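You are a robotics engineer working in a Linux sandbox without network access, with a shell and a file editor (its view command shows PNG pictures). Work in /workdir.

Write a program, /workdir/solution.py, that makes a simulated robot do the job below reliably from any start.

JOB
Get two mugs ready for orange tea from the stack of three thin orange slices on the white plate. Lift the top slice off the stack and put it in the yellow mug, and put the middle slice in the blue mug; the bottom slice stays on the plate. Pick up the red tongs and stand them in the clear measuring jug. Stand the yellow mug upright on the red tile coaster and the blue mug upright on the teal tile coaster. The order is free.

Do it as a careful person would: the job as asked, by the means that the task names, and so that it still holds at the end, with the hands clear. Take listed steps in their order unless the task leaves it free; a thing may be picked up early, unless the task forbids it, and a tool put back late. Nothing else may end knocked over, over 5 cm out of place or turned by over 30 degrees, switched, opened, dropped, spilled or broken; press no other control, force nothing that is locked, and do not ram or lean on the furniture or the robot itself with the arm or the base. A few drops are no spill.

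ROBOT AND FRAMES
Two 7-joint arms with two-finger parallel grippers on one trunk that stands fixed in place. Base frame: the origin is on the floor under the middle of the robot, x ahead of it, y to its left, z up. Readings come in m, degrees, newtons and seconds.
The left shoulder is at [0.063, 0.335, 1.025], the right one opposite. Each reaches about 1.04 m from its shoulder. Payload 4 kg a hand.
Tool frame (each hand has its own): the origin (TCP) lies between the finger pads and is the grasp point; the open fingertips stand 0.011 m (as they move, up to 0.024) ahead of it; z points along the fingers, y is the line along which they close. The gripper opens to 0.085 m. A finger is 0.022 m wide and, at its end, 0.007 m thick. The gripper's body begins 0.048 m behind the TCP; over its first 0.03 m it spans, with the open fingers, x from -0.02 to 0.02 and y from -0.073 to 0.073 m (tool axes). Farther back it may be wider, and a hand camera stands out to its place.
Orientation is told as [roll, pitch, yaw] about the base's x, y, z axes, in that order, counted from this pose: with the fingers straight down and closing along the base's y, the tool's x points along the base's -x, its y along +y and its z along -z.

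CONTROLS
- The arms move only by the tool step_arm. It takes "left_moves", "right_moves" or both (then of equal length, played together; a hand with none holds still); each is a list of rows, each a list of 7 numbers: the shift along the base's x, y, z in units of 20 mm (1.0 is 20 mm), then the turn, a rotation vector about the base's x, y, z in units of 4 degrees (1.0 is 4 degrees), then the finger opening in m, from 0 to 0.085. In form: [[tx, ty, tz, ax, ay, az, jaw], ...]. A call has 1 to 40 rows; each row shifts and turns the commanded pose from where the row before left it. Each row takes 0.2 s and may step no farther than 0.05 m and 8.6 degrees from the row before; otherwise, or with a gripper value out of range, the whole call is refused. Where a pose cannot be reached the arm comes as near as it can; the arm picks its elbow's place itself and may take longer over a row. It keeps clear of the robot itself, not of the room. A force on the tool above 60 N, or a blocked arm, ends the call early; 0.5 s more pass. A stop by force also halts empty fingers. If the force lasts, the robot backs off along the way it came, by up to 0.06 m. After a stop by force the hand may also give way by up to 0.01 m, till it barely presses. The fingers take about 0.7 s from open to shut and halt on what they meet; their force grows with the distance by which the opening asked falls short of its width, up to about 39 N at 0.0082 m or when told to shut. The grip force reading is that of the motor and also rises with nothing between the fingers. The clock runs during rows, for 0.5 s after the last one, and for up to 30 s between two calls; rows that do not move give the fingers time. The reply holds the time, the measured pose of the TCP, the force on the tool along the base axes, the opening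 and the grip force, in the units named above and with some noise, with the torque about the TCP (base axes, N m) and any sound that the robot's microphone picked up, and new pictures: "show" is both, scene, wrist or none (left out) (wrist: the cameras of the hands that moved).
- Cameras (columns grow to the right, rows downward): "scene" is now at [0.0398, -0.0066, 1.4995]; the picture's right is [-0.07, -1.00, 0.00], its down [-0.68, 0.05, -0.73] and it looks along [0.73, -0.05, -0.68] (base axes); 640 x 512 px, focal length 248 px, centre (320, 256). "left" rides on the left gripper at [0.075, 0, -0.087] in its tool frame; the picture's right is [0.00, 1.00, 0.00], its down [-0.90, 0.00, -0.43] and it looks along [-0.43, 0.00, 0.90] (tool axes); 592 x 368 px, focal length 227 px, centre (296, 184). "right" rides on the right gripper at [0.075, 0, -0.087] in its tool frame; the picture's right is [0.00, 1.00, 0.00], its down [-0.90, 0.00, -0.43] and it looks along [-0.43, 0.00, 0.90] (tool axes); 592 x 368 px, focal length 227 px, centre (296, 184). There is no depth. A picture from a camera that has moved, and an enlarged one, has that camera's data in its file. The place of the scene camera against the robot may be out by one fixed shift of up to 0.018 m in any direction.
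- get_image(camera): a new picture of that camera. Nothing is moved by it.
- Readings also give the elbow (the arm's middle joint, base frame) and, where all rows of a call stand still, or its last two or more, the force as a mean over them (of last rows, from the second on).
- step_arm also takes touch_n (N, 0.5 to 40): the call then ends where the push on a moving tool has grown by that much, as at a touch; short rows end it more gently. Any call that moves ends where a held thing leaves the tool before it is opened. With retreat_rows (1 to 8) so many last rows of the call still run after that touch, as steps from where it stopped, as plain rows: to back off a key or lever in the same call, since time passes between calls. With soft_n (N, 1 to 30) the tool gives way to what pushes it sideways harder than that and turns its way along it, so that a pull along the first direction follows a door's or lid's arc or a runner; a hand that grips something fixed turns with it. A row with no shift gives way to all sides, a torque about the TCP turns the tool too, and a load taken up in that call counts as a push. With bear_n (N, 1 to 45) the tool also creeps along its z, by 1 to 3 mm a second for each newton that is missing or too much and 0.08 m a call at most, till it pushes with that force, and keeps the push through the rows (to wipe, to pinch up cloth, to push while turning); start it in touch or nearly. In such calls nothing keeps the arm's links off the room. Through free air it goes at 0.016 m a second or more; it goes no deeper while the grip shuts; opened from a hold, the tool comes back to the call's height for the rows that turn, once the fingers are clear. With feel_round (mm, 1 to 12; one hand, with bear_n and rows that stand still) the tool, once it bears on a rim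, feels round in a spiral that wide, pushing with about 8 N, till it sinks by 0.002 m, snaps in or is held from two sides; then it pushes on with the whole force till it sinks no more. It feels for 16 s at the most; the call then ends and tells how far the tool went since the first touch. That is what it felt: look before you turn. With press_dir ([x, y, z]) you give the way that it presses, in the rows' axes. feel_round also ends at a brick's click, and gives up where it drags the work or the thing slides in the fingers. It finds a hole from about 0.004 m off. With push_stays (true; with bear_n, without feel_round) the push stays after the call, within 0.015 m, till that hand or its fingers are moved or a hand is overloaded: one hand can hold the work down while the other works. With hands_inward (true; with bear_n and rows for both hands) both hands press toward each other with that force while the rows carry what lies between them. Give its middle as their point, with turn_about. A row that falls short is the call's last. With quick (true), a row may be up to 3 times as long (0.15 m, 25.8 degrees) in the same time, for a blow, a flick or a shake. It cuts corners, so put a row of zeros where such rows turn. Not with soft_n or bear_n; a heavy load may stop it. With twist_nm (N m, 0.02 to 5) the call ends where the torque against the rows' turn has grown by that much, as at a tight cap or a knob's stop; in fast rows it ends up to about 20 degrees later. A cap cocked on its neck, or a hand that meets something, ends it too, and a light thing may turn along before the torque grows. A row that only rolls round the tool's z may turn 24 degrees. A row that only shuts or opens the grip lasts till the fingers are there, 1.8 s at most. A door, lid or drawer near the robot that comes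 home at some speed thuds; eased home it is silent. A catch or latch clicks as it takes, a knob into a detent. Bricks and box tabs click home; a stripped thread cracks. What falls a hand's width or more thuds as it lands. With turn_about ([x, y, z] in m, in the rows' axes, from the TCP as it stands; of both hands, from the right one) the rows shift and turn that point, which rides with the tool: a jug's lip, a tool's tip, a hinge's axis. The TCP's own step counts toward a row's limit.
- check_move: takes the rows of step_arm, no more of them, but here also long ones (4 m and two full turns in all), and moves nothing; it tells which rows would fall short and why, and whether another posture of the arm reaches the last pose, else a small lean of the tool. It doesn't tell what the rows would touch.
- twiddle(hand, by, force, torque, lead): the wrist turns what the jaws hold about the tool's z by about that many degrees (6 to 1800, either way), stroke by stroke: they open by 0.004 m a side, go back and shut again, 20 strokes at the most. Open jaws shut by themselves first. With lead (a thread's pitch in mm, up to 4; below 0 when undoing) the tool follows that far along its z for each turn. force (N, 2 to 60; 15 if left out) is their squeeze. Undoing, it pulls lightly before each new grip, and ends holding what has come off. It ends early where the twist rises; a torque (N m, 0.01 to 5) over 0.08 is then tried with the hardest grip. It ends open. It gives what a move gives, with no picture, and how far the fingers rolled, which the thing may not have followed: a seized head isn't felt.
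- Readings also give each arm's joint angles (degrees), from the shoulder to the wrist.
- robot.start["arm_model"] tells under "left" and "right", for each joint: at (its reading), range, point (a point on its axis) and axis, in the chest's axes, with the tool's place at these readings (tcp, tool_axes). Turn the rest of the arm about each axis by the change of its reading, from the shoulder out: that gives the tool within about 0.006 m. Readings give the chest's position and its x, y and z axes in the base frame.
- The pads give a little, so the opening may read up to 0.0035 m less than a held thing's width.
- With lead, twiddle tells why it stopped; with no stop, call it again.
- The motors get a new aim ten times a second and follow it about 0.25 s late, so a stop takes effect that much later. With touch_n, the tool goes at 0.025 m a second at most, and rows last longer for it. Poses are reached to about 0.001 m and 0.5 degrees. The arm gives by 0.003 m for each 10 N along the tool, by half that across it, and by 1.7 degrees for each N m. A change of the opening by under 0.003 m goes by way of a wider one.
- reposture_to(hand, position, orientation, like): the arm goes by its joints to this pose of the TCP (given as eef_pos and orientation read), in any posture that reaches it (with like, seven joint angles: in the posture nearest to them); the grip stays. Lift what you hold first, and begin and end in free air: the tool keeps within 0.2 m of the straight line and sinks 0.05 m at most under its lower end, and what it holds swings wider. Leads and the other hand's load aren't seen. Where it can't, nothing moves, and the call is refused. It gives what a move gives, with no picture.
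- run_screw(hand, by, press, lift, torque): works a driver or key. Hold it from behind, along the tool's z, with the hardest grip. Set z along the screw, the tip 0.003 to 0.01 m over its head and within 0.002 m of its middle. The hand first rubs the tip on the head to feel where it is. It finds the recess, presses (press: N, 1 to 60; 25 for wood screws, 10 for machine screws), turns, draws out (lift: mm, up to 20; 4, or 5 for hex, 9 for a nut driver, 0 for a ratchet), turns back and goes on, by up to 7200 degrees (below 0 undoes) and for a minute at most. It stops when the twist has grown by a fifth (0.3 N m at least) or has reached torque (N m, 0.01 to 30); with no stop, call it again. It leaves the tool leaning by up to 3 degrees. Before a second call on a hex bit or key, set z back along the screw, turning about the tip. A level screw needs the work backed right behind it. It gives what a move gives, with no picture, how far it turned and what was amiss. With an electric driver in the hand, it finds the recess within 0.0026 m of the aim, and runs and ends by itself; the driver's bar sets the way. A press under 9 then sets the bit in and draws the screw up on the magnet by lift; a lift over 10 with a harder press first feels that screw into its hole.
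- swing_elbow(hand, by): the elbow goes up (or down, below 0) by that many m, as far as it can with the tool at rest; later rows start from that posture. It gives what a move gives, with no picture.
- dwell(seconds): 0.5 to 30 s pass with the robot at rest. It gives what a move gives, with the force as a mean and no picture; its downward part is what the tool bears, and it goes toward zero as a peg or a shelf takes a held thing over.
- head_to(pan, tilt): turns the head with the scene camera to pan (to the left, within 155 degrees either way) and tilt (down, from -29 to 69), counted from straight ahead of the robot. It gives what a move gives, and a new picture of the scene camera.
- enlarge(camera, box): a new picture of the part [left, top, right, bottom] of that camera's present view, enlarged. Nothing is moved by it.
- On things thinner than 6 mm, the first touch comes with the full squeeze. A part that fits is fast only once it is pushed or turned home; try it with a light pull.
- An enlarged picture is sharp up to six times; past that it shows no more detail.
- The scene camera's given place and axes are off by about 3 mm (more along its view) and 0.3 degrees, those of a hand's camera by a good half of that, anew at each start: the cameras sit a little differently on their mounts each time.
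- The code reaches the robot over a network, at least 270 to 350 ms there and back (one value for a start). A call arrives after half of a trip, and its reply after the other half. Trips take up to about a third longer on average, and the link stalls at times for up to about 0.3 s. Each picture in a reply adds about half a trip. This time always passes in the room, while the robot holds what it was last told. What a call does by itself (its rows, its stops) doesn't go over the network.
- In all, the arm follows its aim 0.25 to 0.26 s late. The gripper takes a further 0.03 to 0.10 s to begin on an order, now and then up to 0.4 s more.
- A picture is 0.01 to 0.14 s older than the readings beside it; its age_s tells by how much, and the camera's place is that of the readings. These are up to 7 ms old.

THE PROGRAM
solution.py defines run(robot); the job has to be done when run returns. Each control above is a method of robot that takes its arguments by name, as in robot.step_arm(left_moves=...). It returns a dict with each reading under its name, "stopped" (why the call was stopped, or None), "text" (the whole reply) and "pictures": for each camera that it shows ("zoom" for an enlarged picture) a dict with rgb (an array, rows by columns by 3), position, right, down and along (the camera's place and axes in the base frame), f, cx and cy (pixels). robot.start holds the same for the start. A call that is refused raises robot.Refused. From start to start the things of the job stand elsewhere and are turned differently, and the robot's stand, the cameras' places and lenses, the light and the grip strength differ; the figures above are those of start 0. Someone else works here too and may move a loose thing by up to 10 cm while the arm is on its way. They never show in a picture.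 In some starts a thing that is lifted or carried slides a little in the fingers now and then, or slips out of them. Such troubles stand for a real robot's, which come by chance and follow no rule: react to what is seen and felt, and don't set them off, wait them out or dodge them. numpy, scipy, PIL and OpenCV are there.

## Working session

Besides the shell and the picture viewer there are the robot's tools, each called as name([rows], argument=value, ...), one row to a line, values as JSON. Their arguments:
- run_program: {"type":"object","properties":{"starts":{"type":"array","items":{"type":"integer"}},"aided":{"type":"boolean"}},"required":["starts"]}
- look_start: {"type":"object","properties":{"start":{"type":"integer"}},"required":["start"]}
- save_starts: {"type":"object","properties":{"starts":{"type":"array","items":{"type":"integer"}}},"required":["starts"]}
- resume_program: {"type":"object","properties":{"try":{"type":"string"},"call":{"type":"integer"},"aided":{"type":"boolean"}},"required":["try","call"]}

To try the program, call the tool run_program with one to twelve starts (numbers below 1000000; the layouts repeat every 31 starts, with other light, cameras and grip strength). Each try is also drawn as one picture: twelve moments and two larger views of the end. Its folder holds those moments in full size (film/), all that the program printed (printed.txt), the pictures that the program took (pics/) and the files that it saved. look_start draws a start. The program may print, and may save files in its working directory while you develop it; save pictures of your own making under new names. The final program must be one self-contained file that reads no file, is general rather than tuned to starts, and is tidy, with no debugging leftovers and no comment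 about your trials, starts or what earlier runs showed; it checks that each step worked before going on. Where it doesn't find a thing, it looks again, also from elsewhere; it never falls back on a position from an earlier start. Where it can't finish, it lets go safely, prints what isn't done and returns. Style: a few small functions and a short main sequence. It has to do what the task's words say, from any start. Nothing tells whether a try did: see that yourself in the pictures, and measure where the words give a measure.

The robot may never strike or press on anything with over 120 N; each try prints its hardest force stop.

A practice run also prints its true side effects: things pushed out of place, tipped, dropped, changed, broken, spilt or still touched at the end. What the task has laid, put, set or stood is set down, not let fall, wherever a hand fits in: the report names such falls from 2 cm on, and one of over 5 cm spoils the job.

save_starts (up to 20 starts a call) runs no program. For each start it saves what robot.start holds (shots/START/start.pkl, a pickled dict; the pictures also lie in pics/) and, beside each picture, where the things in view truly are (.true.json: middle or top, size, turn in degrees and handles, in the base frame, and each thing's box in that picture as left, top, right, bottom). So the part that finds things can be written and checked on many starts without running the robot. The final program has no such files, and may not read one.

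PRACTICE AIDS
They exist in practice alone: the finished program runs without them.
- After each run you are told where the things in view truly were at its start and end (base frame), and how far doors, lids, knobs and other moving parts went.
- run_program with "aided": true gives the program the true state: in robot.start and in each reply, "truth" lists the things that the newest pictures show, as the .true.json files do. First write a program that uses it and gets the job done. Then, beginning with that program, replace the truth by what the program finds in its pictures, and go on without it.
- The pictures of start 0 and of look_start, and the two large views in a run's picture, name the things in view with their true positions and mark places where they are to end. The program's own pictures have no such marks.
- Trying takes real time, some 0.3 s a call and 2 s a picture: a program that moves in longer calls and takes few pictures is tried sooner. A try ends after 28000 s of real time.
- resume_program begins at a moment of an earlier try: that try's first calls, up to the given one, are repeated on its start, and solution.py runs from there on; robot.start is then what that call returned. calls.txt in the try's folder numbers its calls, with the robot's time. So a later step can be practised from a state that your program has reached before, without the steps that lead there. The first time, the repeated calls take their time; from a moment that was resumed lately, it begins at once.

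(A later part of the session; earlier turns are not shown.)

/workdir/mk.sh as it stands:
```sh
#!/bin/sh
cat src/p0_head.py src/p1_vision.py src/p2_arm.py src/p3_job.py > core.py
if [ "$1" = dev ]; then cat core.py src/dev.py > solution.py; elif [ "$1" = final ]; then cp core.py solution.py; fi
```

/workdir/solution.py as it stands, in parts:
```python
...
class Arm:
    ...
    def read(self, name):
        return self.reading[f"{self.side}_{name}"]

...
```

```bash
cd /workdir && sed -n 95,355p src/p3_job.py
```

```text
            if goal is not REST:
                views += [arm.view(reading) for arm in self.arms]
        for arm in self.arms:
            arm.aim = arm.rest
        return views

    def survey(self, thorough=False):
        """Finds all things afresh from above, and from further places if asked or if one is missing."""
        views, missing = self.tour(ROUNDS[0]), NAMES
        if not thorough:
            missing = self.recognise(views)
        if set(missing) - {"stray slice"}:
            missing = self.recognise(views + self.tour(ROUNDS[1]))
        for name in missing:
            self.things.pop(name, None)

    def recognise(self, views):
        """Looks for each thing where it was, then anywhere. Tells which are missing."""
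        missing = [name for name in NAMES if not (name in self.things and self.notice(name, self.follow(name, views))
                                                  or self.notice(name, self.find(name, views)))]
        self.things.pop("tongs stood", None)
        if "jug" not in missing and ("tongs" in missing or self.things["tongs"].match < 0.85):
            if self.notice("tongs stood", find_stood_tongs(views, self.things["jug"])):
                self.things.pop("tongs", None)
                return set(missing) - {"tongs"}
        return missing

    def head_view(self, place):
        """An enlarged picture of the head camera round this place."""
        whole = View(self.robot.start["pictures"]["scene"], cast=0.0)
        middle, size = whole.pixels(place + 0.07 * UP), whole.free.shape[::-1]
        box = np.rint(np.clip([middle - (100, 80), middle + (100, 80)], 0, size)).astype(int)
        return View(self.robot.enlarge(camera="scene", box=box.ravel().tolist())["pictures"]["zoom"], cast=0.0)

    def glance(self, view, wanted, skip=None):
        """Corrects the places of the wanted thing and of those that this view looks down on. Tells whether it shows the first."""
        seen = {}
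        for name, known in self.known(*NAMES[1:]).items():
            steep = apart(view.eye, known.at) < 1.7 * (view.eye[2] - COUNTER)
            if name == wanted or name != skip and steep and view.sample(np.ones_like(view.free), known.at[None])[0]:
                found = self.follow(name, [view])
                seen[name] = self.notice(name, found if name == "tongs" else replace(found, turn=known.turn))
        return seen[wanted]


# ---------------------------------------------------------------- the errands

@dataclass
class Grasps:
    """Ways to take a thing: the hand's pose, the thing's frame, the opening beforehand and a cost, for each."""
    poses: np.ndarray
    frames: np.ndarray
    jaws: np.ndarray
    costs: np.ndarray


def fingertip_depth(rotation, jaw):
    """How far the lowest corner of the fingers lies under the TCP."""
    x, y, z = np.moveaxis(rotation[..., 2, :], -1, 0)
    return abs(x) * 0.011 + abs(y) * (jaw / 2 + 0.007) - z * finger_reach(jaw)


class Errand:
    """Bringing one thing, the load, to another, the goal. A subclass tells how it is taken and how it is put."""
    body: np.ndarray  # the load as balls
    parting: float  # the opening that lets it go
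    lift: float  # how far it goes straight up when taken
    entry: float  # how far it comes straight down when put
    sight: float  # how far before the goal the hand stops for a look
    change = 30  # by how many degrees a grasp should differ from one that failed

    def __init__(self, cell, load, goal, words):
        self.cell, self.load, self.goal, self.words = cell, load, goal, words
        self.tries, self.tried = 0, []

    def ready(self):
        return self.load in self.cell.things and self.goal in self.cell.things

    def standoff(self, poses):
        return backed(poses, 0.06)

    def retreat(self, poses):
        return self.standoff(poses)

    def opened(self, poses, jaw):
        return poses

    def put_costs(self, arm, start, held):
        """The hand's poses at the goal for each way of holding the load, and their costs when coming from start."""
        targets, costs = self.targets()
        boxes = self.boxes_at_goal()
        places = targets @ np.linalg.inv(held)[..., None, :, :]
        costs = costs + cost_of(margins(carried(raised(targets, self.entry), self.body), self.body[:, 3], boxes))
        for poses, share in ((places, 1), (raised(places, self.entry), 0.5), (aloft(self.retreat(places)), 0.5)):
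            costs = costs + share * arm.cost(poses, hand_body(self.parting), boxes)
        start = start[..., None, :, :]
        wrist_midway = arm.limits(blend(start, places, 0.5))[0][..., -5:]
        return places, costs + cost_of(wrist_midway) + angle_between(start, places) / 200

    def plan(self, arm, keep=None):
        """The cost, pose, opening and hold of this arm's best grasp. It keeps to the turn of a given pose if it can."""
        grasps, boxes = self.grasps(), self.boxes_at_load()
        hands = np.array([hand_body(jaw) for jaw in grasps.jaws])[:, None]
        standoffs = self.standoff(grasps.poses)
        poses = [self.opened(grasps.poses, grasps.jaws), raised(grasps.poses, self.lift), standoffs, aloft(standoffs)]
        costs = grasps.costs + arm.cost(np.stack(poses, 1), hands, boxes) @ (1, 0.5, 0.3, 0.3)
        costs += sum(ramp(-angle_between(tried, grasps.poses), -self.change, -10) for tried in self.tried)
        if keep is not None:
            costs += ramp(angle_between(keep, grasps.poses), 0, 10)
        few = np.argsort(costs)[:50]
        held = np.linalg.inv(grasps.poses[few]) @ grasps.frames[few]
        costs = costs[few] + self.put_costs(arm, grasps.poses[few], held)[1].min(1)
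        best = np.argmin(costs)
        return costs[best], grasps.poses[few[best]], grasps.jaws[few[best]], held[best]

    def possible(self):
        return any(self.plan(arm)[0] < BARRED / 2 for arm in self.cell.arms)

    def adopt(self, plan):
        cost, self.grasp, self.arm.jaw, self.held = plan
        if cost >= BARRED / 2:
            raise Trouble(f"there is no way to take the {self.load} to the {self.goal}")

    def grasp_stands(self):
        """Takes a look and plans anew. Tells whether the grasp stays about as it was."""
        before, self.view = self.grasp, self.arm.look()
        self.seen = self.cell.glance(self.view, self.load)
        self.adopt(self.plan(self.arm, keep=before))
        return apart(spot(self.grasp), spot(before)) < 0.012 and angle_between(before, self.grasp) < 5

    def approach(self):
        """Brings the better arm high over the load and lets it down before it, with a look from both places."""
        self.arm, plan = min(((arm, self.plan(arm)) for arm in self.cell.arms), key=lambda choice: choice[1][0])
        self.adopt(plan)
        self.arm.unwind(self.arm.rest, REST_JOINTS)
        for _ in range(4):
            self.arm.travel(aloft(self.standoff(self.grasp)), self.cell.boxes())
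            self.arm.raise_elbow()
            if self.grasp_stands():
                if self.arm.feel(self.standoff(self.grasp), 4, 0.005):
                    raise Trouble(f"something is in the way to the {self.load}")
                if self.grasp_stands() and self.seen:
                    return
                self.arm.move(aloft(self.arm.aim))
        raise Trouble(f"the hand camera does not find the {self.load}")

    def check_hold(self):
        if not self.arm.holds():
            raise Trouble(f"the hand has lost the {self.load}")

    def best_place(self):
        places, costs = self.put_costs(self.arm, self.arm.aim, self.held)
        if costs.min() >= BARRED / 2:
            raise Trouble(f"there is no way to the {self.goal}")
        return places[np.argmin(costs)]

    def deliver(self):
        """Carries the load over the goal, with a look at it on the way. Tells the hand's pose for putting it."""
        arm = self.arm
        for _ in range(4):
            place, before = self.best_place(), self.cell.things[self.goal]
            way = track([arm.aim, *arm.route(raised(place, self.entry), self.cell.boxes(self.load))], 0.022)
            far = np.flatnonzero(apart(spot(way), spot(place)) > self.sight)
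            if len(far):
                arm.move(*way[:far[-1] + 1], step=0.023)
            self.check_hold()
            self.cell.glance(arm.look(), self.goal, skip=self.load)
            if apart(self.cell.things[self.goal].at, before.at) < 0.02:
                place = self.best_place()
                arm.travel(raised(place, self.entry), self.cell.boxes(self.load))
                return place
        raise Trouble(f"the {self.goal} does not stay in one place")

    def carry_out(self):
        """Makes one try. Tells whether all of its steps went well."""
        self.tries += 1
        try:
            self.approach()
            self.take()
            self.arm.load = np.c_[carried(self.held, self.body), self.body[:, 3]]
            self.arm.move(raised(self.arm.aim, self.lift), step=0.008)
            self.check_hold()
            self.put(self.deliver())
            return True
        except (Trouble, self.cell.robot.Refused) as trouble:
            print(f"Trouble: {trouble}.")
            self.tried.append(self.grasp)
            with suppress(Trouble):
                self.give_up()
            return False
        finally:
            self.arm.jaw, self.arm.load = OPEN, self.arm.load[:0]
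            with suppress(Trouble):
                self.arm.move(aloft(self.arm.aim))
            with suppress(Trouble):
                self.arm.travel(self.arm.rest, self.cell.boxes())

    def let_go(self):
        self.arm.grip(self.parting)
        self.arm.load = self.arm.load[:0]
        self.arm.move(self.retreat(self.arm.aim), step=0.01)

    def give_up(self):
        """Takes what is still in the hand back to where it came from, and frees the hand."""
        arm = self.arm
        if arm.holds():
            with suppress(Trouble):
                arm.travel(raised(self.grasp, self.lift), self.cell.boxes(self.load))
            arm.feel(raised(arm.aim, spot(self.grasp)[2] - spot(arm.aim)[2] - 0.01), 3)
        if len(arm.load) or spot(arm.aim)[2] < COUNTER + MUG_HEIGHT:
            self.let_go()


class SliceErrand(Errand):
    """The slice on top of the stack, or one that has strayed from it, into a mug."""
    body, parting, sight, lift, entry = SLICE_BODY, 0.08, 0.09, 0.025, 0.02
    change = 60
    pinched = False  # whether the fingers have been round a slice
    squeeze = 0.0565  # the opening that holds a slice without crushing it
    PINCH_DEPTH = 0.0062

    def done(self):
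        return self.goal in self.cell.filled

    def ready(self):
        self.load = "stray slice" if "stray slice" in self.cell.things else "stack"
        return super().ready() and self.cell.filled >= set(MUGS[:MUGS.index(self.goal)])

    def standoff(self, poses):
        """Higher up, with the camera where the fingers were."""
        return shifted(poses, 0.075 * UP - (poses[..., :3, :3] @ CAMERA) * (1, 1, 0))

    def pinch(self, face, rotation, jaw=2 * SLICE_RADIUS, depth=PINCH_DEPTH):
        """The hand's pose with its fingertips this far under a slice's face."""
        corner = rotation[..., 2] * finger_reach(jaw) - rotation[..., 0] * 0.008 * (rotation[..., 2, 0, None] > 0.05)
        return pose(face - corner * (1, 1, 0) + (fingertip_depth(rotation, jaw) - depth)[..., None] * UP, rotation)

    def on_mug(self):
        return self.cell.things[self.load].at[2] > COUNTER + MUG_HEIGHT

    def opened(self, poses, jaw):
        """Beside a stray slice, the open fingers go down to the counter."""
        return poses if self.load == "stack" or self.on_mug() else raised(poses, -0.02)

    def grasps(self):
        """A stray slice may lean on the stack or on the plate's rim: the fingers close across that slope."""
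        azimuth, tilt = cases(range(-180, 180, 15), (0, 10, 20, 30))
        face, costs = self.cell.things[self.load].at, tilt / 40
        for support, reach, weight in (("stack", 0.075, 6), ("plate", PLATE_RADIUS + 0.04, 1.5)):
            for place in self.cell.places(support):
                if self.load != "stack" and apart(face, place) < reach:
                    costs = costs + weight * np.sin(np.radians(azimuth - bearing(face - place))) ** 2
        poses = self.pinch(face, aimed(azimuth, tilt))
        return Grasps(poses, pose(face, turned(UP, azimuth)), np.full(len(tilt), self.parting), costs)

    def boxes_at_load(self):
        return self.cell.boxes("stack", "stray slice", "plate", "counter")

    def boxes_at_goal(self):
        return self.cell.boxes(self.load)
```

```bash
cd /workdir && cat src/p1_vision.py
```

```text
# ---------------------------------------------------------------- pictures

class View:
    """A picture with its colour maps. `free` is 1 where nothing known hides the counter and what is on it."""

    def __init__(self, picture, shift=0.0, cast=None):
        self.eye, self.focal = np.array(picture["position"]) + shift, picture["f"]
        self.centre = np.array([picture["cx"], picture["cy"]]) - 0.5
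        lens = np.c_[np.eye(3, 2) * self.focal, np.append(self.centre, 1)]
        self.matrix = lens @ np.array([picture[axis] for axis in ("right", "down", "along")])
        self.log = np.log(cv2.GaussianBlur(picture["rgb"].astype(np.float32), (0, 0), 0.6) + 8)
        self.light = self.log.mean(2)
        self.free = np.ones_like(self.light)
        chroma = self.log[..., :2] - self.log[..., 1:]
        self.cast = self.counter_value(chroma) if cast is None else cast
        a, b = np.moveaxis(chroma - self.cast, 2, 0)
        warm, orange = ramp(b - a, 0.05, 0.2) * ramp(b, 0.1, 0.25), ramp(a - 0.1 * b, 0.065, 0.135)
        self.colour = {"red": ramp(a - 0.4 * b, 0.17, 0.38), "teal": ramp(b - a, 0.12, 0.3) * ramp(-a, 0.2, 0.35),
                       "blue": ramp(-a - b, 0.4, 0.65) * ramp(a - b, -0.2, -0.1),
                       "yellow": warm * (1 - orange), "orange": warm * orange, "warm": warm, "ruddy": a + b}

    def counter_value(self, image):
        """The image's usual value on the bare counter; colours are taken against the counter's hue."""
        patch = (0, WORK_MIDDLE, WORK_HALF - (0.1, 0.3), 0.01)
        brown = self.overhead(self.log[..., 0] - self.log[..., 2], *patch) > 0.15
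        return np.median(self.overhead(image, *patch)[brown], 0)

    def pixels(self, points):
        ray = (points - self.eye) @ self.matrix.T
        return ray[..., :2] / np.maximum(ray[..., 2:], 1e-3)

    def sample(self, image, points):
        """The image's values where these points of the room appear, 0 outside of it."""
        u, v = np.moveaxis(self.pixels(points), -1, 0)
        return map_coordinates(image, [v, u], order=1)

    def overhead(self, image, height, middle, half, step, border=cv2.BORDER_CONSTANT):
        """The image laid onto a level plane: rows run along x, columns along y."""
        corner = np.append(middle[:2] - half, COUNTER + height)
        warp = self.matrix @ np.column_stack([(0, step, 0), (step, 0, 0), corner - self.eye])
        rows, columns = np.rint(2 * np.broadcast_to(half, 2) / step).astype(int) + 1
        return cv2.warpPerspective(image, warp, (columns, rows), borderMode=border,
                                   flags=cv2.INTER_LINEAR | cv2.WARP_INVERSE_MAP)

    def masked(self, outlines):
        view = copy(self)
        view.free = self.free.copy()
        for outline in outlines:
            cv2.fillPoly(view.free, [np.rint(outline).astype(np.int32)], 0.0)
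        return view

    def past_fingers(self, jaw):
        """This view of a hand camera with its own fingers left out."""
        finger = np.array([(-0.4, 1.2), (-0.4, 0.56), (-0.02, 0.56), (-0.02, 0.06), (0.13, 0.06), (0.33, 0.3),
                           (0.62, 0.38), (1.7, 1.2)]) + (4 * jaw, 0)
        return self.masked(finger * (side, 1) * self.focal + self.centre for side in (1, -1))

    def without(self, *bodies):
        """This view with what these bodies hide left out. A body is a pose and its balls."""
        spokes = 1.4 * np.vstack([np.eye(3), -np.eye(3)])
        clouds = [carried(frame, balls)[:, None] + balls[:, 3, None, None] * spokes for frame, balls in bodies if len(balls)]
        return self.masked(cv2.convexHull(np.float32(self.pixels(cloud.reshape(-1, 3)).clip(-2000, 2000))) for cloud in clouds)

    def beside_mugs(self, feet):
        return self.without(*[(pose(foot, np.eye(3)), MUG_WALL) for foot in feet])

    def sharpened(self):
        """This view with only its thin lines and edges left, and not its patches of light."""
        view = copy(self)
        view.log = self.log - cv2.GaussianBlur(self.log, (0, 0), 1.2)
        return view

    def tint(self, colour):
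        return self.colour[colour] * self.free

    def along_edges(self, lines):
        """How well each straight row of points runs along an edge of the picture, from -1 (across) to 1."""
        cosine, sine = edge_angles(self.log, 1, self.free, 0.04)
        du, dv = np.moveaxis(self.pixels(lines[..., -1:, :]) - self.pixels(lines[..., :1, :]), -1, 0)
        twice = 2 * np.arctan2(du, dv)
        return -(self.sample(cosine, lines) * np.cos(twice) + self.sample(sine, lines) * np.sin(twice)).mean(-1)


def edge_angles(image, gain, free, faint):
    """Cosine and sine of twice the angle across the image's edges, from down to right; small where they are faint."""
    down, right = (cv2.Sobel(image, -1, *order, scale=gain / 8) for order in ((0, 1), (1, 0)))
    dd, rr, dr = (cv2.transform(square, np.ones((1, 3))) for square in (down * down, right * right, down * right))
    scale = free / (dd + rr + faint ** 2)
    return (dd - rr) * scale, 2 * dr * scale


@dataclass
class Search:
    """A grid of places on the counter; its methods rate all of them at once."""
    middle: np.ndarray
    half: np.ndarray
    step: float
    reach: float = 0.075  # how far round a place its rating looks

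    def __post_init__(self):
        self.pad = int(self.reach / self.step)

    def flat(self, view, image, height, border=cv2.BORDER_CONSTANT):
        return view.overhead(image, height, self.middle, self.half + self.pad * self.step, self.step, border)

    def cells(self, reach):
        n = int(reach / self.step) + 1
        return np.mgrid[-n:n + 1, -n:n + 1] * self.step

    def within(self, distance, limit):
        return ramp(limit - distance, -self.step, self.step)

    def band(self, inner, outer):
        """A ring-shaped weight that sums to 1."""
        radius = np.hypot(*self.cells(outer))
        weight = self.within(radius, outer) - self.within(radius, inner)
        return weight / weight.sum()

    def correlate(self, image, kernel):
        full = cv2.filter2D(np.float32(image), cv2.CV_32F, kernel, borderType=cv2.BORDER_CONSTANT)
        return full[self.pad:-self.pad, self.pad:-self.pad]

    def share(self, view, colour, height, inner, outer):
        """How much of a ring at this height has the colour."""
        return self.correlate(self.flat(view, view.tint(colour), height), self.band(inner, outer))

    def verdict(self, views, colour, height):
        """A map of this height: 1 where the views show the colour, -1 where they show another, 0 where it is hidden."""
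        seen = sum(self.flat(view, view.free, height) for view in views)
        return (2 * sum(self.flat(view, view.tint(colour), height) for view in views) - seen) / seen.clip(1)

    def circle(self, view, height, inner, outer, faint):
        """How much of a ring at this height lies on edges that run along it."""
        pixel = np.linalg.norm(view.eye - np.append(self.middle[:2], COUNTER + height)) / view.focal
        flat = self.flat(view, cv2.GaussianBlur(view.log, (0, 0), 0.4 * self.step / pixel), height, cv2.BORDER_REPLICATE)
        cosine, sine = edge_angles(flat, max(pixel / self.step, 1), self.flat(view, view.free, height), faint)
        weight, (x, y) = self.band(inner, outer), self.cells(outer)
        twice = 2 * np.arctan2(y, x)
        return (self.correlate(cosine, weight * np.cos(twice)) + self.correlate(sine, weight * np.sin(twice))).clip(0)

    def off(self, boxes, distance):
        """True at the places that are at least this far from all the boxes."""
        x, y = (m + np.arange(np.rint(2 * h / self.step) + 1) * self.step - h
                for m, h in zip(self.middle, np.broadcast_to(self.half, 2)))
        return (gaps(np.stack(np.broadcast_arrays(x[:, None], y, COUNTER), -1), boxes) >= distance).all(-1)

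    def best(self, rating, turn=0.0):
        cell = np.unravel_index(np.argmax(rating), rating.shape)
        place = self.middle[:2] - self.half + np.array(cell) * self.step
        return Thing(np.append(place, COUNTER), turn, float(rating[cell]))

    def best_turned(self, image, kernel, turns):
        """The best place and turn for a kernel that is given as a function of the turn."""
        return max((self.best(self.correlate(image, kernel(turn)), turn) for turn in turns), key=lambda t: t.match)

    def turned(self, reach, turn):
        """The cells of a kernel in the axes of a turned thing."""
        (x, y), (c, s, _) = self.cells(reach), heading(turn)
        return c * x + s * y, c * y - s * x


def search_area(near, within, step):
    return Search(WORK_MIDDLE, WORK_HALF, step) if near is None else Search(near, within, step)


def locate(rate, near, within):
    """The best place for a rating, anywhere or near a point: first coarsely, then finely."""
    coarse = search_area(near, within, 0.0025 if near is None else 0.002)
    fine = Search(coarse.best(rate(coarse)).at, 0.004, 0.0005)
    return fine.best(rate(fine))


def camera_shift(views, tools):
    """How far a hand camera sits from its given place (tool axes), told by the lit sides of the open pads."""
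    y0, y1, z0, z1 = 0.0435, 0.0495, -0.0259, 0.0086
    edges = [(y, z, dy, 0) for y, dy in ((y0, 1), (y1, -1)) for z in np.linspace(z0, z1, 12)[1:-1]]
    edges += [(y, z, 0, dz) for z, dz in ((z0, 1), (z1, -1)) for y in np.linspace(y0, y1, 7)[1:-1]]
    points = np.array([(0.011, side * y, z) for y, z, _, _ in edges for side in (1, -1)])
    inward = np.array([(0, side * dy, dz) for _, _, dy, dz in edges for side in (1, -1)]) * 0.0008
    shift = np.zeros(3)
    for step, count in ((0.001, 7), (0.00025, 5)):
        shifts = shift + step * np.array(list(product(range(-count, count + 1), repeat=3)))
        contrast = 0
        for view, tool in zip(views, tools):
            inside, outside = (view.sample(view.light, (points + s - shifts[:, None]) @ tool[:3, :3].T + tool[:3, 3])
                               for s in (inward, -inward))
            contrast += np.tanh(2 * (inside - outside)).mean(1)
        shift = shifts[np.argmax(contrast)]
    return shift


# ---------------------------------------------------------------- finding the things

def find_mug(views, colour, near, within, foot=0.0):
    """An upright mug: a round rim above a wall of its colour. Its turn is the handle's direction."""
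    def rate(search):
        def in_view(view):
            rim = search.circle(view, foot + MUG_HEIGHT, 0.0362, 0.0402, 0.12)
            wall = np.max([search.share(view, colour, foot + h, 0.036, 0.040) for h in (0.05, 0.089)], 0)
            inside = search.share(view, colour, foot + MUG_HEIGHT, 0.026, 0.033)
            return rim * ramp(wall - 0.7 * inside, 0.02, 0.25)
        return np.max([in_view(view) for view in views], 0)

    mug = locate(rate, near, within)
    mug.at = mug.at + foot * UP
    turns = np.arange(-180, 180, 4.0)
    handle = np.array([(0.050, 0.078), (0.060, 0.078), (0.069, 0.073), (0.073, 0.064),
                       (0.073, 0.052), (0.070, 0.040), (0.062, 0.032), (0.052, 0.028)])
    points = mug.at + heading(turns)[:, None] * handle[:, :1] + handle[:, 1:] * UP
    votes = sum(view.sample((view.colour[colour] - 0.12) * view.beside_mugs([mug.at]).free, points).sum(1) for view in views)
    mug.turn = turns[np.argmax(votes + np.roll(votes, 1) + np.roll(votes, -1))]
    return mug


def mug_sag(view, colour, foot):
    """From close by: how far a mug hangs under this place, told by the size of its coloured rim."""
    aside = np.linspace(-0.012, 0.012, 25)
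    x, y, sag = cases(aside, aside, np.linspace(0, 0.04, 11))
    middles, spokes = foot + np.c_[x, y, MUG_HEIGHT - sag], heading(np.arange(0, 360, 6.0))
    rim, inside = (view.sample(view.colour[colour], middles[:, None] + radius * spokes) for radius in (0.037, 0.0325))
    return sag[np.argmax((rim - inside).mean(1))]


def find_coaster(views, colour, near, within):
    """A square of this colour round a white ring. Its match is that of the part that is not hidden."""
    def fit(search, turns):
        def tile(turn):
            x, y = search.turned(1.42 * TILE_HALF, turn)
            weight = search.within(np.maximum(abs(x), abs(y)), TILE_HALF) - search.within(np.hypot(x, y), 0.027)
            return weight / weight.sum()

        verdict = search.verdict(views, colour, TILE_HEIGHT)
        best = search.best_turned(verdict, tile, turns)
        return replace(best, match=best.match / max(search.correlate(verdict != 0, tile(best.turn)).max(), 0.25))

    rough = fit(search_area(near, within, 0.003), np.arange(0, 90, 7.5))
    return fit(Search(rough.at, 0.006, 0.001), rough.turn + np.arange(-6, 7, 2))


def find_jug(views, taken, near, within):
    """The clear jug: its faint rim above the ring of its base. Its turn is the handle's direction."""
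    def rate(search):
        both = sum(search.circle(view, JUG_HEIGHT, JUG_RADIUS - 0.002, JUG_RADIUS + 0.002, 0.015)
                   * search.circle(view, 0.004, 0.039, 0.049, 0.015) for view in sharp)
        return np.sqrt(both) * search.off(taken, 0.035)

    sharp = [view.sharpened() for view in views]
    jug = locate(rate, near, within)
    handle = [((0.064, 0.010, 0.126), (0.086, 0.010, 0.126), 2), ((0.091, 0.008, 0.115), (0.089, 0.008, 0.03), 1)]
    spout = [((-0.052, 0.028, 0.145), (-0.069, 0.007, 0.145), 1), ((-0.058, 0.004, 0.145), (-0.055, 0.02, 0.145), -0.5)]
    turns = np.arange(-180, 180, 3.0)
    frames = pose(jug.at, turned(UP, turns))
    lines = np.array([carried(frames, np.linspace(start, end, 12) * (1, side, 1))
                      for start, end, _ in handle + spout for side in (1, -1)])
    votes = np.repeat([weight for *_, weight in handle + spout], 2) @ sum(view.along_edges(lines) for view in views)
    jug.turn = turns[np.argmax(votes + np.roll(votes, 1) + np.roll(votes, -1))]
    return jug


def find_tongs(views, near, within):
    """The tongs lying open: two thin red arms that meet. Their turn points from the hinge to the tips."""
    along = np.r_[-0.112:BARE_FROM:0.004, BARE_FROM + 0.004:BARE_TO - 0.002:0.008, BARE_TO + 0.001:0.13:0.004]
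    red = np.where((along < BARE_FROM) | (along > BARE_TO), 1.0, -0.5)
    marks = [(s, side * (tongs_half_gap(s) + out), weight * share) for s, weight in zip(along, red)
             for side in (1, -1) for out, share in ((0, 1), (0.017, -0.8 * (weight > 0)))]
    marks += [(s, 0, 2.0) for s in (-0.14, -0.133, -0.126)] + [(s, 0, -1.5) for s in np.arange(0.03, 0.13, 0.008)]
    marks = np.array(marks)
    weights, height = marks[:, 2] / marks[:, 2].clip(0).sum(), TONGS_AXIS
    search = search_area(near, within, 0.004)
    soft = [cv2.GaussianBlur(view.tint("red"), (0, 0), 1.0) for view in views]

    def outline(turn):
        return marks[:, :1] * heading(turn) + marks[:, 1:2] * heading(turn + 90)

    def kernel(turn):
        cells = np.zeros((81, 81), np.float32)
        np.add.at(cells, tuple((40 + np.rint(outline(turn)[:, :2] / search.step).astype(int)).T), weights)
        return cells

    def misfit(change):
        points = rough.at + (change[0], change[1], height) + outline(rough.turn + 500 * change[2])
        return -np.max([view.sample(image, points) for view, image in zip(views, soft)], 0) @ weights

    redness = np.max([search.flat(view, image, height) for view, image in zip(views, soft)], 0)
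    rough = search.best_turned(cv2.GaussianBlur(redness, (0, 0), 0.7), kernel, np.arange(-180, 180, 3.0))
    fit = minimize(misfit, np.zeros(3), method="Nelder-Mead",
                   options={"initial_simplex": 0.003 * np.eye(4, 3), "xatol": 1e-4, "fatol": 1e-3})
    return Thing(rough.at + (fit.x[0], fit.x[1], 0), rough.turn + 500 * fit.x[2], -fit.fun)


def fit_tongs(view, frame, spread):
    """From close by: how far the tongs lie off this frame along their length, and how well their red parts match
    there. Their spread is 1 when they are open, 0 when they are shut."""
    slides = np.arange(-0.08, 0.081, 0.002)
    along = np.r_[TONGS_HINGE:BARE_FROM:0.002, BARE_TO:TONGS_TIP:0.002]
    half_gap = 0.004 + spread * (tongs_half_gap(along) - 0.004)
    across = np.multiply.outer((1, -1), half_gap[:, None] + np.linspace(-0.005, 0.005, 7))
    points = carried(frame, np.stack(np.broadcast_arrays(np.add.outer(slides, along)[:, None, :, None], across, 0), -1))
    past_palm = np.ones_like(view.free)
    past_palm[int(view.centre[1] + 0.62 * view.focal):] = 0
    pixels, onward = (view.pixels(points[..., 3, :] + step * frame[:3, 0]) for step in (0, 0.002))
    weights = view.sample(past_palm, points[..., 3, :]) * np.linalg.norm(onward - pixels, axis=-1).clip(max=4)
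    scores = ((2 * view.sample(view.colour["red"], points).max(-1) - 1) * weights).sum((1, 2))
    best = np.argmax(scores - 160 * abs(slides))
    return abs(slides[best]), scores[best] / max(weights[best].sum(), 1)


def find_slices(views, colour, bottom, top, taken, near, within):
    """The outline of a slice or stack between these heights. Its place is the middle of its face."""
    def rate(search):
        verdict = search.verdict(views, colour, (bottom + top) / 2)
        around = search.correlate(verdict.clip(0), search.band(SLICE_RADIUS, SLICE_RADIUS + 0.01))
        return (search.correlate(verdict, search.band(-1, SLICE_RADIUS)) - around) * search.off(taken, 0.06)

    found = locate(rate, near, within)
    return replace(found, at=found.at + top * UP)


def find_plate(views, near, within):
    search = replace(search_area(near, within, 0.003), reach=PLATE_RADIUS + 0.01)
    return search.best(np.max([search.circle(view, PLATE_HEIGHT, PLATE_RADIUS - 0.003, PLATE_RADIUS + 0.001, 0.2)
                               for view in views], 0))


def find_tray(views):
    """The tray of bottles, by its dark right wall on the lighter counter. Its place is the middle of that wall."""
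    search = Search(WORK_MIDDLE + (0, 0.3), np.array([0.1, 0.4]), 0.004, TRAY_LENGTH / 2 + 0.04)
    dark = [ramp(view.counter_value(view.light) - view.light, 0.45, 0.9) for view in views]
    darkness = sum(search.flat(view, (2 * image - 1) * view.free, 0) for view, image in zip(views, dark)).clip(-1, 1)
    x, y = search.cells(TRAY_LENGTH / 2 + 0.03)
    wall = (abs(x) < TRAY_LENGTH / 2) & (y >= 0) & (y < 0.04)
    beside = (y > -0.03) & (y < 0.04) & ~wall
    return search.best(search.correlate(darkness, (wall / wall.sum() - beside / beside.sum()) / 2))


def find_stood_tongs(views, jug):
    """The tongs standing in the jug on either end: two red arms that rise from its floor and lean on its rim."""
    along = np.r_[-0.13:BARE_FROM:0.008, BARE_TO + 0.006:TONGS_TIP:0.008]
    arms = np.array([(s, side * tongs_half_gap(s), 0) for s in along for side in (1, -1)])
    soft = [cv2.GaussianBlur(view.tint("red"), (0, 0), 1.5) for view in views]

    def redness(end, x, y, toward, lean, spin):
        frames = pose(jug.at + np.stack([x, y, JUG_FLOOR + 0 * x], -1),
                      turned(heading(toward + 90), lean) @ turned(UP, spin) @ turned(LEFT, 90 * end))
        points = carried(frames, arms - (TONGS_TIP if end > 0 else TONGS_HINGE) * AHEAD)
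        seen = sum(view.sample(view.free, points) for view in views)
        return (sum(view.sample(image, points) for view, image in zip(views, soft)) / np.maximum(seen, 1)).mean(-1)

    feet = np.arange(-0.036, 0.04, 0.012)
    ways = cases(feet, feet, range(0, 360, 10), range(12, 36, 4), range(0, 180, 30))
    ways = ways[:, apart(ways[:2].T + np.tan(np.radians(ways[3, :, None])) * 0.138 * heading(ways[2])[:, :2], 0 * UP) < 0.06]
    return replace(jug, match=max(redness(end, *ways).max() for end in (1, -1)))


def disc(middle, radius):
    """Points that fill a level circle."""
    x, y = cases(*[np.linspace(-radius, radius, 41)] * 2)
    return (middle + np.c_[x, y, 0 * x])[np.hypot(x, y) <= radius]


def warm_share(views, face):
    """How much of a slice's face at this place has its colour, as far as the views show it."""
    points = disc(face, SLICE_RADIUS - 0.003)
    warm, seen = np.sum([(view.sample(view.tint("warm"), points), view.sample(view.free, points)) for view in views], (0, 2))
    return warm / max(seen, len(points) / 2)


def rim_match(view, mug):
    """How plainly the view shows this mug's rim at its place."""
    return Search(mug.at, 0.008, 0.001).circle(view, mug.at[2] - COUNTER + MUG_HEIGHT, 0.0362, 0.0402, 0.12).max()


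def ruddiness(view, mug):
    """How warm the colour on this mug's floor is, seen from above."""
    return np.median(view.sample(view.colour["ruddy"], disc(mug.at + 0.014 * UP, 0.022)))
```

```bash
cd /workdir && ./mk.sh dev && python -c "import ast;ast.parse(open('solution.py').read());print('ok')" && rm -rf src_043 && cp -r src src_043
```

```text
ok
```

run_program(starts=[175,206,237,268,176,190,197,200], aided=true)

```text
start 175: the program ran to its end; ended at 535 s after 179 calls; force stops 0; side effects: none; picture: runs/044_start175/film.png
truly, at the start (base frame, m): orange slice middle [0.754, -0.16, 0.9], turned 90.0 degrees; mug middle [0.7, 0.399, 0.92], turned -8.0 degrees; orange slice middle [0.754, -0.16, 0.892], turned 90.0 degrees; mug middle [0.581, -0.046, 0.92], turned -48.0 degrees; tongs middle [0.811, 0.534, 0.89], turned 161.0 degrees; measuring jug middle [0.504, 0.539, 0.947], turned -163.0 degrees; tile coaster middle [1.036, 0.122, 0.879], turned -92.0 degrees; tile coaster middle [1.009, -0.004, 0.879], turned 94.0 degrees
truly, at the end (base frame, m): mug middle [1.045, 0.128, 0.928], turned 12.0 degrees; mug middle [1.016, 0.006, 0.928], turned 36.0 degrees; tongs middle [0.503, 0.574, 1.006], turned 91.0 degrees; measuring jug middle [0.504, 0.539, 0.947], turned -163.0 degrees; tile coaster middle [1.036, 0.122, 0.879], turned -92.0 degrees; tile coaster middle [1.009, -0.004, 0.879], turned 94.0 degrees; repellent bottle middle [0.58, 0.835, 0.953], turned 16.0 degrees; hand gel bottle middle [0.585, 0.76, 0.975], turned -18.0 degrees; candle jar lid middle [0.675, 0.82, 0.97], turned 90.0 degrees; coffee bag middle [0.62, -0.79, 0.937], turned 75.0 degrees; tea tin lid middle [0.652, 0.74, 0.948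], turned 90.0 degrees; citronella candle jar middle [0.675, 0.82, 0.925], turned 90.0 degrees; tea tin middle [0.652, 0.74, 0.914], turned 90.0 degrees; rattan tray middle [0.72, 0.79, 0.902], turned -180.0 degrees; gift basket middle [0.7, -1.0, 0.897], turned 94.0 degrees; wrapped papaya gift soap middle [0.79, -0.81, 0.885], turned -165.0 degrees
truly, parts that move: linen top drawer slides from 0 (shut) to 425 (open) mm: 0 at the start, 0 to 0 on the way, 0 at the end; plate drawer slides from 0 (shut) to 425 (open) mm: 0 at the start, 0 to 0 on the way, 0 at the end
Not done: nothing

start 206: the program ran to its end; ended at 697 s after 227 calls; force stops 0; side effects: measure tipped; measure was pushed out of place; picture: runs/044_start206/film.png
truly, at the start (base frame, m): orange slice middle [0.754, -0.16, 0.9], turned 90.0 degrees; mug middle [0.7, 0.399, 0.92], turned -8.0 degrees; orange slice middle [0.754, -0.16, 0.892], turned 90.0 degrees; mug middle [0.581, -0.046, 0.92], turned -48.0 degrees; tongs middle [0.811, 0.534, 0.89], turned 161.0 degrees; measuring jug middle [0.504, 0.539, 0.947], turned -163.0 degrees; tile coaster middle [1.036, 0.122, 0.879], turned -92.0 degrees; tile coaster middle [1.009, -0.004, 0.879], turned 94.0 degrees
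truly, at the end (base frame, m): mug middle [1.036, 0.106, 0.928], turned -61.0 degrees; mug middle [1.014, 0.006, 0.928], turned 34.0 degrees; tongs middle [0.512, 0.486, 0.912], turned -95.0 degrees; measuring jug middle [-0.052, 0.338, 0.048], turned -154.0 degrees; tile coaster middle [1.036, 0.122, 0.879], turned -92.0 degrees; tile coaster middle [1.009, -0.004, 0.879], turned 94.0 degrees; repellent bottle middle [0.58, 0.835, 0.953], turned 16.0 degrees; hand gel bottle middle [0.585, 0.76, 0.975], turned -18.0 degrees; candle jar lid middle [0.675, 0.82, 0.97], turned 90.0 degrees; coffee bag middle [0.62, -0.79, 0.937], turned 75.0 degrees; tea tin lid middle [0.652, 0.74, 0.948], turned 90.0 degrees; citronella candle jar middle [0.675, 0.82, 0.925], turned 90.0 degrees; tea tin middle [0.652, 0.74, 0.914], turned 90.0 degrees; rattan tray middle [0.72, 0.79, 0.902], turned 180.0 degrees; gift basket middle [0.7, -1.0, 0.897], turned 94.0 degrees; wrapped papaya gift soap middle [0.79, -0.81, 0.885], turned -165.0 degrees
truly, parts that move: plate drawer slides from 0 (shut) to 425 (open) mm: 0 at the start, 0 to 0 on the way, 0 at the end; cutlery top drawer slides from 0 (shut) to 425 (open) mm: 0 at the start, 0 to 0 on the way, 0 at the end; linen top drawer slides from 0 (shut) to 425 (open) mm: 0 at the start, 0 to 0 on the way, 0 at the end
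Trouble: the left arm fell short or was stopped: stopped in row 15 (left hand): the held thing left the tool; the commanded pose is now the measured one.
Trouble: the right arm fell short or was stopped: stopped in row 6 (right hand): the held thing left the tool; the commanded pose is now the measured one.
Not done: the yellow mug on the red coaster, the tongs in the jug

start 237: the program ran to its end; ended at 588 s after 197 calls; force stops 0; side effects: none; picture: runs/044_start237/film.png
truly, at the start (base frame, m): orange slice middle [0.754, -0.16, 0.9], turned 90.0 degrees; mug middle [0.7, 0.399, 0.92], turned -8.0 degrees; orange slice middle [0.754, -0.16, 0.892], turned 90.0 degrees; mug middle [0.581, -0.046, 0.92], turned -48.0 degrees; tongs middle [0.811, 0.534, 0.89], turned 161.0 degrees; measuring jug middle [0.504, 0.539, 0.947], turned -163.0 degrees; tile coaster middle [1.036, 0.122, 0.879], turned -92.0 degrees; tile coaster middle [1.009, -0.004, 0.879], turned 94.0 degrees
truly, at the end (base frame, m): mug middle [1.036, 0.108, 0.928], turned -56.0 degrees; mug middle [1.015, -0.005, 0.928], turned 1.0 degrees; tongs middle [0.5, 0.573, 1.007], turned 91.0 degrees; measuring jug middle [0.504, 0.537, 0.947], turned -163.0 degrees; tile coaster middle [1.036, 0.122, 0.879], turned -92.0 degrees; tile coaster middle [1.009, -0.004, 0.879], turned 94.0 degrees; hand gel bottle middle [0.585, 0.76, 0.975], turned -18.0 degrees; repellent bottle middle [0.58, 0.835, 0.953], turned 16.0 degrees; candle jar lid middle [0.675, 0.82, 0.97], turned 90.0 degrees; coffee bag middle [0.62, -0.79, 0.937], turned 75.0 degrees; tea tin lid middle [0.652, 0.74, 0.948], turned 90.0 degrees; citronella candle jar middle [0.675, 0.82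, 0.925], turned 90.0 degrees; tea tin middle [0.652, 0.74, 0.914], turned 90.0 degrees; rattan tray middle [0.72, 0.79, 0.902], turned -180.0 degrees; gift basket middle [0.7, -1.0, 0.897], turned 94.0 degrees; wrapped papaya gift soap middle [0.79, -0.81, 0.885], turned -165.0 degrees
truly, parts that move: plate drawer slides from 0 (shut) to 425 (open) mm: 0 at the start, 0 to 0 on the way, 0 at the end; cutlery top drawer slides from 0 (shut) to 425 (open) mm: 0 at the start, 0 to 0 on the way, 0 at the end; linen top drawer slides from 0 (shut) to 425 (open) mm: 0 at the start, 0 to 0 on the way, 0 at the end
Trouble: the right arm fell short or was stopped: stopped in row 6 (right hand): the held thing left the tool; the commanded pose is now the measured one.
Not done: the yellow mug on the red coaster

start 268: the program ran to its end; ended at 648 s after 220 calls; force stops 0; side effects: none; picture: runs/044_start268/film.png
truly, at the start (base frame, m): orange slice middle [0.754, -0.16, 0.9], turned 90.0 degrees; mug middle [0.7, 0.399, 0.92], turned -8.0 degrees; orange slice middle [0.754, -0.16, 0.892], turned 90.0 degrees; mug middle [0.581, -0.046, 0.92], turned -48.0 degrees; tongs middle [0.811, 0.534, 0.89], turned 161.0 degrees; measuring jug middle [0.504, 0.539, 0.947], turned -163.0 degrees; tile coaster middle [1.036, 0.122, 0.879], turned -92.0 degrees; tile coaster middle [1.009, -0.004, 0.879], turned 94.0 degrees
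truly, at the end (base frame, m): mug middle [1.046, 0.126, 0.928], turned 10.0 degrees; mug middle [1.016, 0.007, 0.928], turned 36.0 degrees; tongs middle [0.505, 0.576, 1.006], turned 88.0 degrees; measuring jug middle [0.504, 0.538, 0.947], turned -163.0 degrees; tile coaster middle [1.036, 0.122, 0.879], turned -92.0 degrees; tile coaster middle [1.009, -0.004, 0.879], turned 94.0 degrees; repellent bottle middle [0.58, 0.835, 0.953], turned 16.0 degrees; hand gel bottle middle [0.585, 0.76, 0.975], turned -18.0 degrees; candle jar lid middle [0.675, 0.82, 0.97], turned 90.0 degrees; coffee bag middle [0.62, -0.79, 0.937], turned 75.0 degrees; tea tin lid middle [0.652, 0.74, 0.948], turned 90.0 degrees; citronella candle jar middle [0.675, 0.82, 0.925], turned 90.0 degrees; tea tin middle [0.652, 0.74, 0.914], turned 90.0 degrees; rattan tray middle [0.72, 0.79, 0.902], turned -180.0 degrees; gift basket middle [0.7, -1.0, 0.897], turned 94.0 degrees; wrapped papaya gift soap middle [0.79, -0.81, 0.885], turned -165.0 degrees
truly, parts that move: linen top drawer slides from 0 (shut) to 425 (open) mm: 0 at the start, 0 to 0 on the way, 0 at the end; plate drawer slides from 0 (shut) to 425 (open) mm: 0 at the start, 0 to 0 on the way, 0 at the end
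Trouble: the right arm fell short or was stopped: stopped in row 11 (right hand): the held thing left the tool; the commanded pose is now the measured one.
Not done: the yellow mug on the red coaster

start 176: the program ran to its end; ended at 537 s after 187 calls; force stops 0; side effects: none; picture: runs/044_start176/film.png
truly, at the start (base frame, m): orange slice middle [0.734, -0.31, 0.9], turned 90.0 degrees; mug middle [0.626, 0.058, 0.92], turned -179.0 degrees; orange slice middle [0.734, -0.31, 0.892], turned 90.0 degrees; mug middle [0.546, -0.088, 0.92], turned 96.0 degrees; tongs middle [0.909, 0.278, 0.89], turned -161.0 degrees; measuring jug middle [0.652, 0.225, 0.947], turned -167.0 degrees; tile coaster middle [0.972, 0.101, 0.879], turned 5.0 degrees; tile coaster middle [0.803, -0.027, 0.879], turned -141.0 degrees
truly, at the end (base frame, m): orange slice middle [0.965, 0.098, 0.893], turned 67.0 degrees; mug middle [0.949, 0.106, 0.928], turned 156.0 degrees; orange slice middle [0.805, -0.027, 0.893], turned 49.0 degrees; mug middle [0.809, -0.01, 0.928], turned 77.0 degrees; tongs middle [0.691, 0.204, 1.006], turned -70.0 degrees; measuring jug middle [0.652, 0.225, 0.947], turned -167.0 degrees; tile coaster middle [0.972, 0.101, 0.879], turned 5.0 degrees; tile coaster middle [0.803, -0.027, 0.879], turned -141.0 degrees; repellent bottle middle [0.58, 0.685, 0.953], turned 16.0 degrees; coffee bag middle [0.62, -0.94, 0.937], turned 75.0 degrees; candle jar lid middle [0.675, 0.67, 0.97], turned 90.0 degrees; hand gel bottle middle [0.585, 0.61, 0.975], turned -18.0 degrees; citronella candle jar middle [0.675, 0.67, 0.925], turned 90.0 degrees; tea tin lid middle [0.652, 0.59, 0.948], turned 90.0 degrees; tea tin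 middle [0.652, 0.59, 0.914], turned 90.0 degrees; rattan tray middle [0.72, 0.64, 0.902], turned -180.0 degrees
truly, parts that move: plate drawer slides from 0 (shut) to 425 (open) mm: 0 at the start, 0 to 0 on the way, 0 at the end
Trouble: the right arm fell short or was stopped: stopped in row 10 (right hand): the held thing left the tool; the commanded pose is now the measured one.
Not done: nothing

start 190: the program ran to its end; ended at 708 s after 249 calls; force stops 0; side effects: none; picture: runs/044_start190/film.png
truly, at the start (base frame, m): orange slice middle [0.698, -0.46, 0.9], turned 90.0 degrees; mug middle [0.597, -0.015, 0.92], turned 71.0 degrees; orange slice middle [0.698, -0.46, 0.892], turned 90.0 degrees; mug middle [0.624, -0.163, 0.92], turned 170.0 degrees; tongs middle [0.983, 0.226, 0.89], turned -146.0 degrees; measuring jug middle [0.515, 0.227, 0.947], turned -108.0 degrees; tile coaster middle [0.932, -0.098, 0.879], turned 156.0 degrees; tile coaster middle [0.978, -0.225, 0.879], turned -97.0 degrees
truly, at the end (base frame, m): mug middle [0.943, -0.095, 0.928], turned 14.0 degrees; mug middle [0.963, -0.233, 0.928], turned -151.0 degrees; tongs middle [0.539, 0.214, 1.006], turned -75.0 degrees; measuring jug middle [0.514, 0.228, 0.947], turned -108.0 degrees; tile coaster middle [0.932, -0.098, 0.879], turned 156.0 degrees; tile coaster middle [0.978, -0.225, 0.879], turned -97.0 degrees; coffee bag middle [0.62, -1.09, 0.937], turned 75.0 degrees; repellent bottle middle [0.58, 0.535, 0.953], turned 16.0 degrees; candle jar lid middle [0.675, 0.52, 0.97], turned 90.0 degrees
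truly, parts that move: plate drawer slides from 0 (shut) to 425 (open) mm: 0 at the start, 0 to 0 on the way, 0 at the end; cutlery top drawer slides from 0 (shut) to 425 (open) mm: 0 at the start, 0 to 0 on the way, 0 at the end
Trouble: the right arm fell short or was stopped: stopped in row 20 (right hand): the held thing left the tool; the commanded pose is now the measured one.
Trouble: the right arm fell short or was stopped: stopped in row 14 (right hand): the held thing left the tool; the commanded pose is now the measured one.
Trouble: the right arm fell short or was stopped: stopped in row 9 (right hand): the held thing left the tool; the commanded pose is now the measured one.
Not done: nothing

start 197: the program ran to its end; ended at 446 s after 152 calls; force stops 0; side effects: none; picture: runs/044_start197/film.png
truly, at the start (base frame, m): orange slice middle [0.652, -0.36, 0.9], turned 90.0 degrees; mug middle [0.468, 0.12, 0.92], turned -163.0 degrees; orange slice middle [0.652, -0.36, 0.892], turned 90.0 degrees; mug middle [0.553, -0.1, 0.92], turned 128.0 degrees; tongs middle [0.792, 0.147, 0.89], turned 95.0 degrees; measuring jug middle [0.57, 0.299, 0.947], turned -137.0 degrees; tile coaster middle [0.897, 0.127, 0.879], turned 106.0 degrees; tile coaster middle [0.93, -0.009, 0.879], turned -56.0 degrees
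truly, at the end (base frame, m): orange slice middle [0.895, 0.127, 0.893], turned 83.0 degrees; mug middle [0.877, 0.128, 0.928], turned 177.0 degrees; mug middle [0.937, 0.007, 0.928], turned 64.0 degrees; tongs middle [0.679, 0.269, 1.006], turned -37.0 degrees; measuring jug middle [0.634, 0.266, 0.947], turned -136.0 degrees; tile coaster middle [0.897, 0.127, 0.879], turned 106.0 degrees; tile coaster middle [0.93, -0.009, 0.879], turned -56.0 degrees; coffee bag middle [0.62, -0.99, 0.937], turned 75.0 degrees; repellent bottle middle [0.58, 0.635, 0.953], turned 16.0 degrees; candle jar lid middle [0.675, 0.62, 0.97], turned 90.0 degrees; hand gel bottle middle [0.585, 0.56, 0.975], turned -18.0 degrees; citronella candle jar middle [0.675, 0.62, 0.925], turned 90.0 degrees; tea tin lid middle [0.652, 0.54, 0.948], turned 90.0 degrees
truly, parts that move: plate drawer slides from 0 (shut) to 425 (open) mm: 0 at the start, 0 to 0 on the way, 0 at the end; cutlery top drawer slides from 0 (shut) to 425 (open) mm: 0 at the start, 0 to 0 on the way, 0 at the end; linen top drawer slides from 0 (shut) to 425 (open) mm: 0 at the start, 0 to 0 on the way, 0 at the end
Not done: nothing

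start 200: the program ran to its end; ended at 612 s after 215 calls; force stops 0; side effects: none; picture: runs/044_start200/film.png
truly, at the start (base frame, m): orange slice middle [0.717, -0.41, 0.9], turned 90.0 degrees; mug middle [0.511, -0.016, 0.92], turned -24.0 degrees; orange slice middle [0.717, -0.41, 0.892], turned 90.0 degrees; mug middle [0.674, -0.111, 0.92], turned 89.0 degrees; tongs middle [0.891, 0.092, 0.89], turned -70.0 degrees; measuring jug middle [0.653, 0.291, 0.947], turned 58.0 degrees; tile coaster middle [0.708, 0.081, 0.879], turned 91.0 degrees; tile coaster middle [0.944, -0.138, 0.879], turned 144.0 degrees
truly, at the end (base frame, m): mug middle [0.722, 0.072, 0.928], turned -25.0 degrees; mug middle [0.949, -0.127, 0.928], turned 37.0 degrees; tongs middle [0.683, 0.293, 1.009], turned -137.0 degrees; measuring jug middle [0.653, 0.291, 0.947], turned 58.0 degrees; tile coaster middle [0.708, 0.081, 0.879], turned 91.0 degrees; tile coaster middle [0.944, -0.138, 0.879], turned 144.0 degrees; coffee bag middle [0.62, -1.04, 0.937], turned 75.0 degrees; repellent bottle middle [0.58, 0.585, 0.953], turned 16.0 degrees; candle jar lid middle [0.675, 0.57, 0.97], turned 90.0 degrees; hand gel bottle middle [0.585, 0.51, 0.975], turned -18.0 degrees; citronella candle jar middle [0.675, 0.57, 0.925], turned 90.0 degrees
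truly, parts that move: plate drawer slides from 0 (shut) to 425 (open) mm: 0 at the start, 0 to 0 on the way, 0 at the end; cutlery top drawer slides from 0 (shut) to 425 (open) mm: 0 at the start, 0 to 0 on the way, 0 at the end; linen top drawer slides from 0 (shut) to 425 (open) mm: 0 at the start, 0 to 0 on the way, 0 at the end
Trouble: the slice is not between the fingers.
Trouble: the tongs do not sit in the hand as planned.
Not done: nothing
```

```bash
cd /workdir; grep -n "ERRAND\|END\|TROUBLE\|SURVEY\|T measuring\|T tongs" runs/044_start206/log.txt | cut -c1-200
```

```text
5:      T tongs [0.811, 0.534, 0.89] yaw 161.0 tilt 0 [0.875, 0.905] 
6:      T measuring jug [0.504, 0.539, 0.947] yaw -163.0 tilt 0 [0.875, 1.02] 
9:SURVEY {}
29:ERRAND a slice in the yellow mug
60:TROUBLE the left arm fell short or was stopped: stopped in row 15 (left hand): the held thing left the tool; the commanded pose is now the measured one
69:END False
70:SURVEY {'thorough': True}
93:ERRAND a slice in the yellow mug
143:END True
144:SURVEY {'thorough': False}
160:ERRAND a slice in the blue mug
203:END True
204:SURVEY {'thorough': False}
221:ERRAND the yellow mug on the red coaster
266:END True
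267:SURVEY {'thorough': False}
301:ERRAND the blue mug on the teal coaster
322:TROUBLE the right arm fell short or was stopped: stopped in row 6 (right hand): the held thing left the tool; the commanded pose is now the measured one
327:END False
328:SURVEY {'thorough': True}
350:ERRAND the blue mug on the teal coaster
398:END True
399:SURVEY {'thorough': False}
429:ERRAND the tongs in the jug
447:      T tongs [0.82, 0.551, 0.89] yaw 154.0 tilt 0 [0.875, 0.905] tool [24.9 -2.6 37.4]
450:      T tongs [0.82, 0.55, 0.929] yaw 154.0 tilt 0 [0.914, 0.945] tool [24.9 -2.1 37.7]
455:      T tongs [0.579, 0.45, 1.129] yaw -66.0 tilt 93 [0.994, 1.264] tool [8.6 -1.8 52.0]
463:      T tongs [0.519, 0.587, 1.196] yaw -64.0 tilt 108 [1.062, 1.331] tool [8.5 -1.2 52.2]
464:      T measuring jug [0.424, 0.639, 0.922] yaw -157.0 tilt 85 [0.813, 1.03] dist 0.34
466:      T measuring jug [0.298, 0.624, 0.736] yaw -10.0 tilt 102 [0.62, 0.851] 
469:      T tongs [0.519, 0.586, 1.016] yaw -64.0 tilt 108 [0.881, 1.151] tool [7.9 -1.2 52.3]
470:      T measuring jug [-0.052, 0.338, 0.048] yaw -154.0 tilt 86 [-0.049, 0.146] dist 1.18
472:      T tongs [0.502, 0.588, 1.017] yaw -89.0 tilt 104 [0.883, 1.152] tool [6.0 15.1 52.1]
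474:      T tongs [0.501, 0.586, 1.017] yaw -91.0 tilt 105 [0.883, 1.15] tool [7.5 16.2 50.9]
476:      T tongs [0.512, 0.486, 0.912] yaw -95.0 tilt 90 [0.875, 0.949] dist 0.25
479:END True
480:SURVEY {'thorough': False}
```

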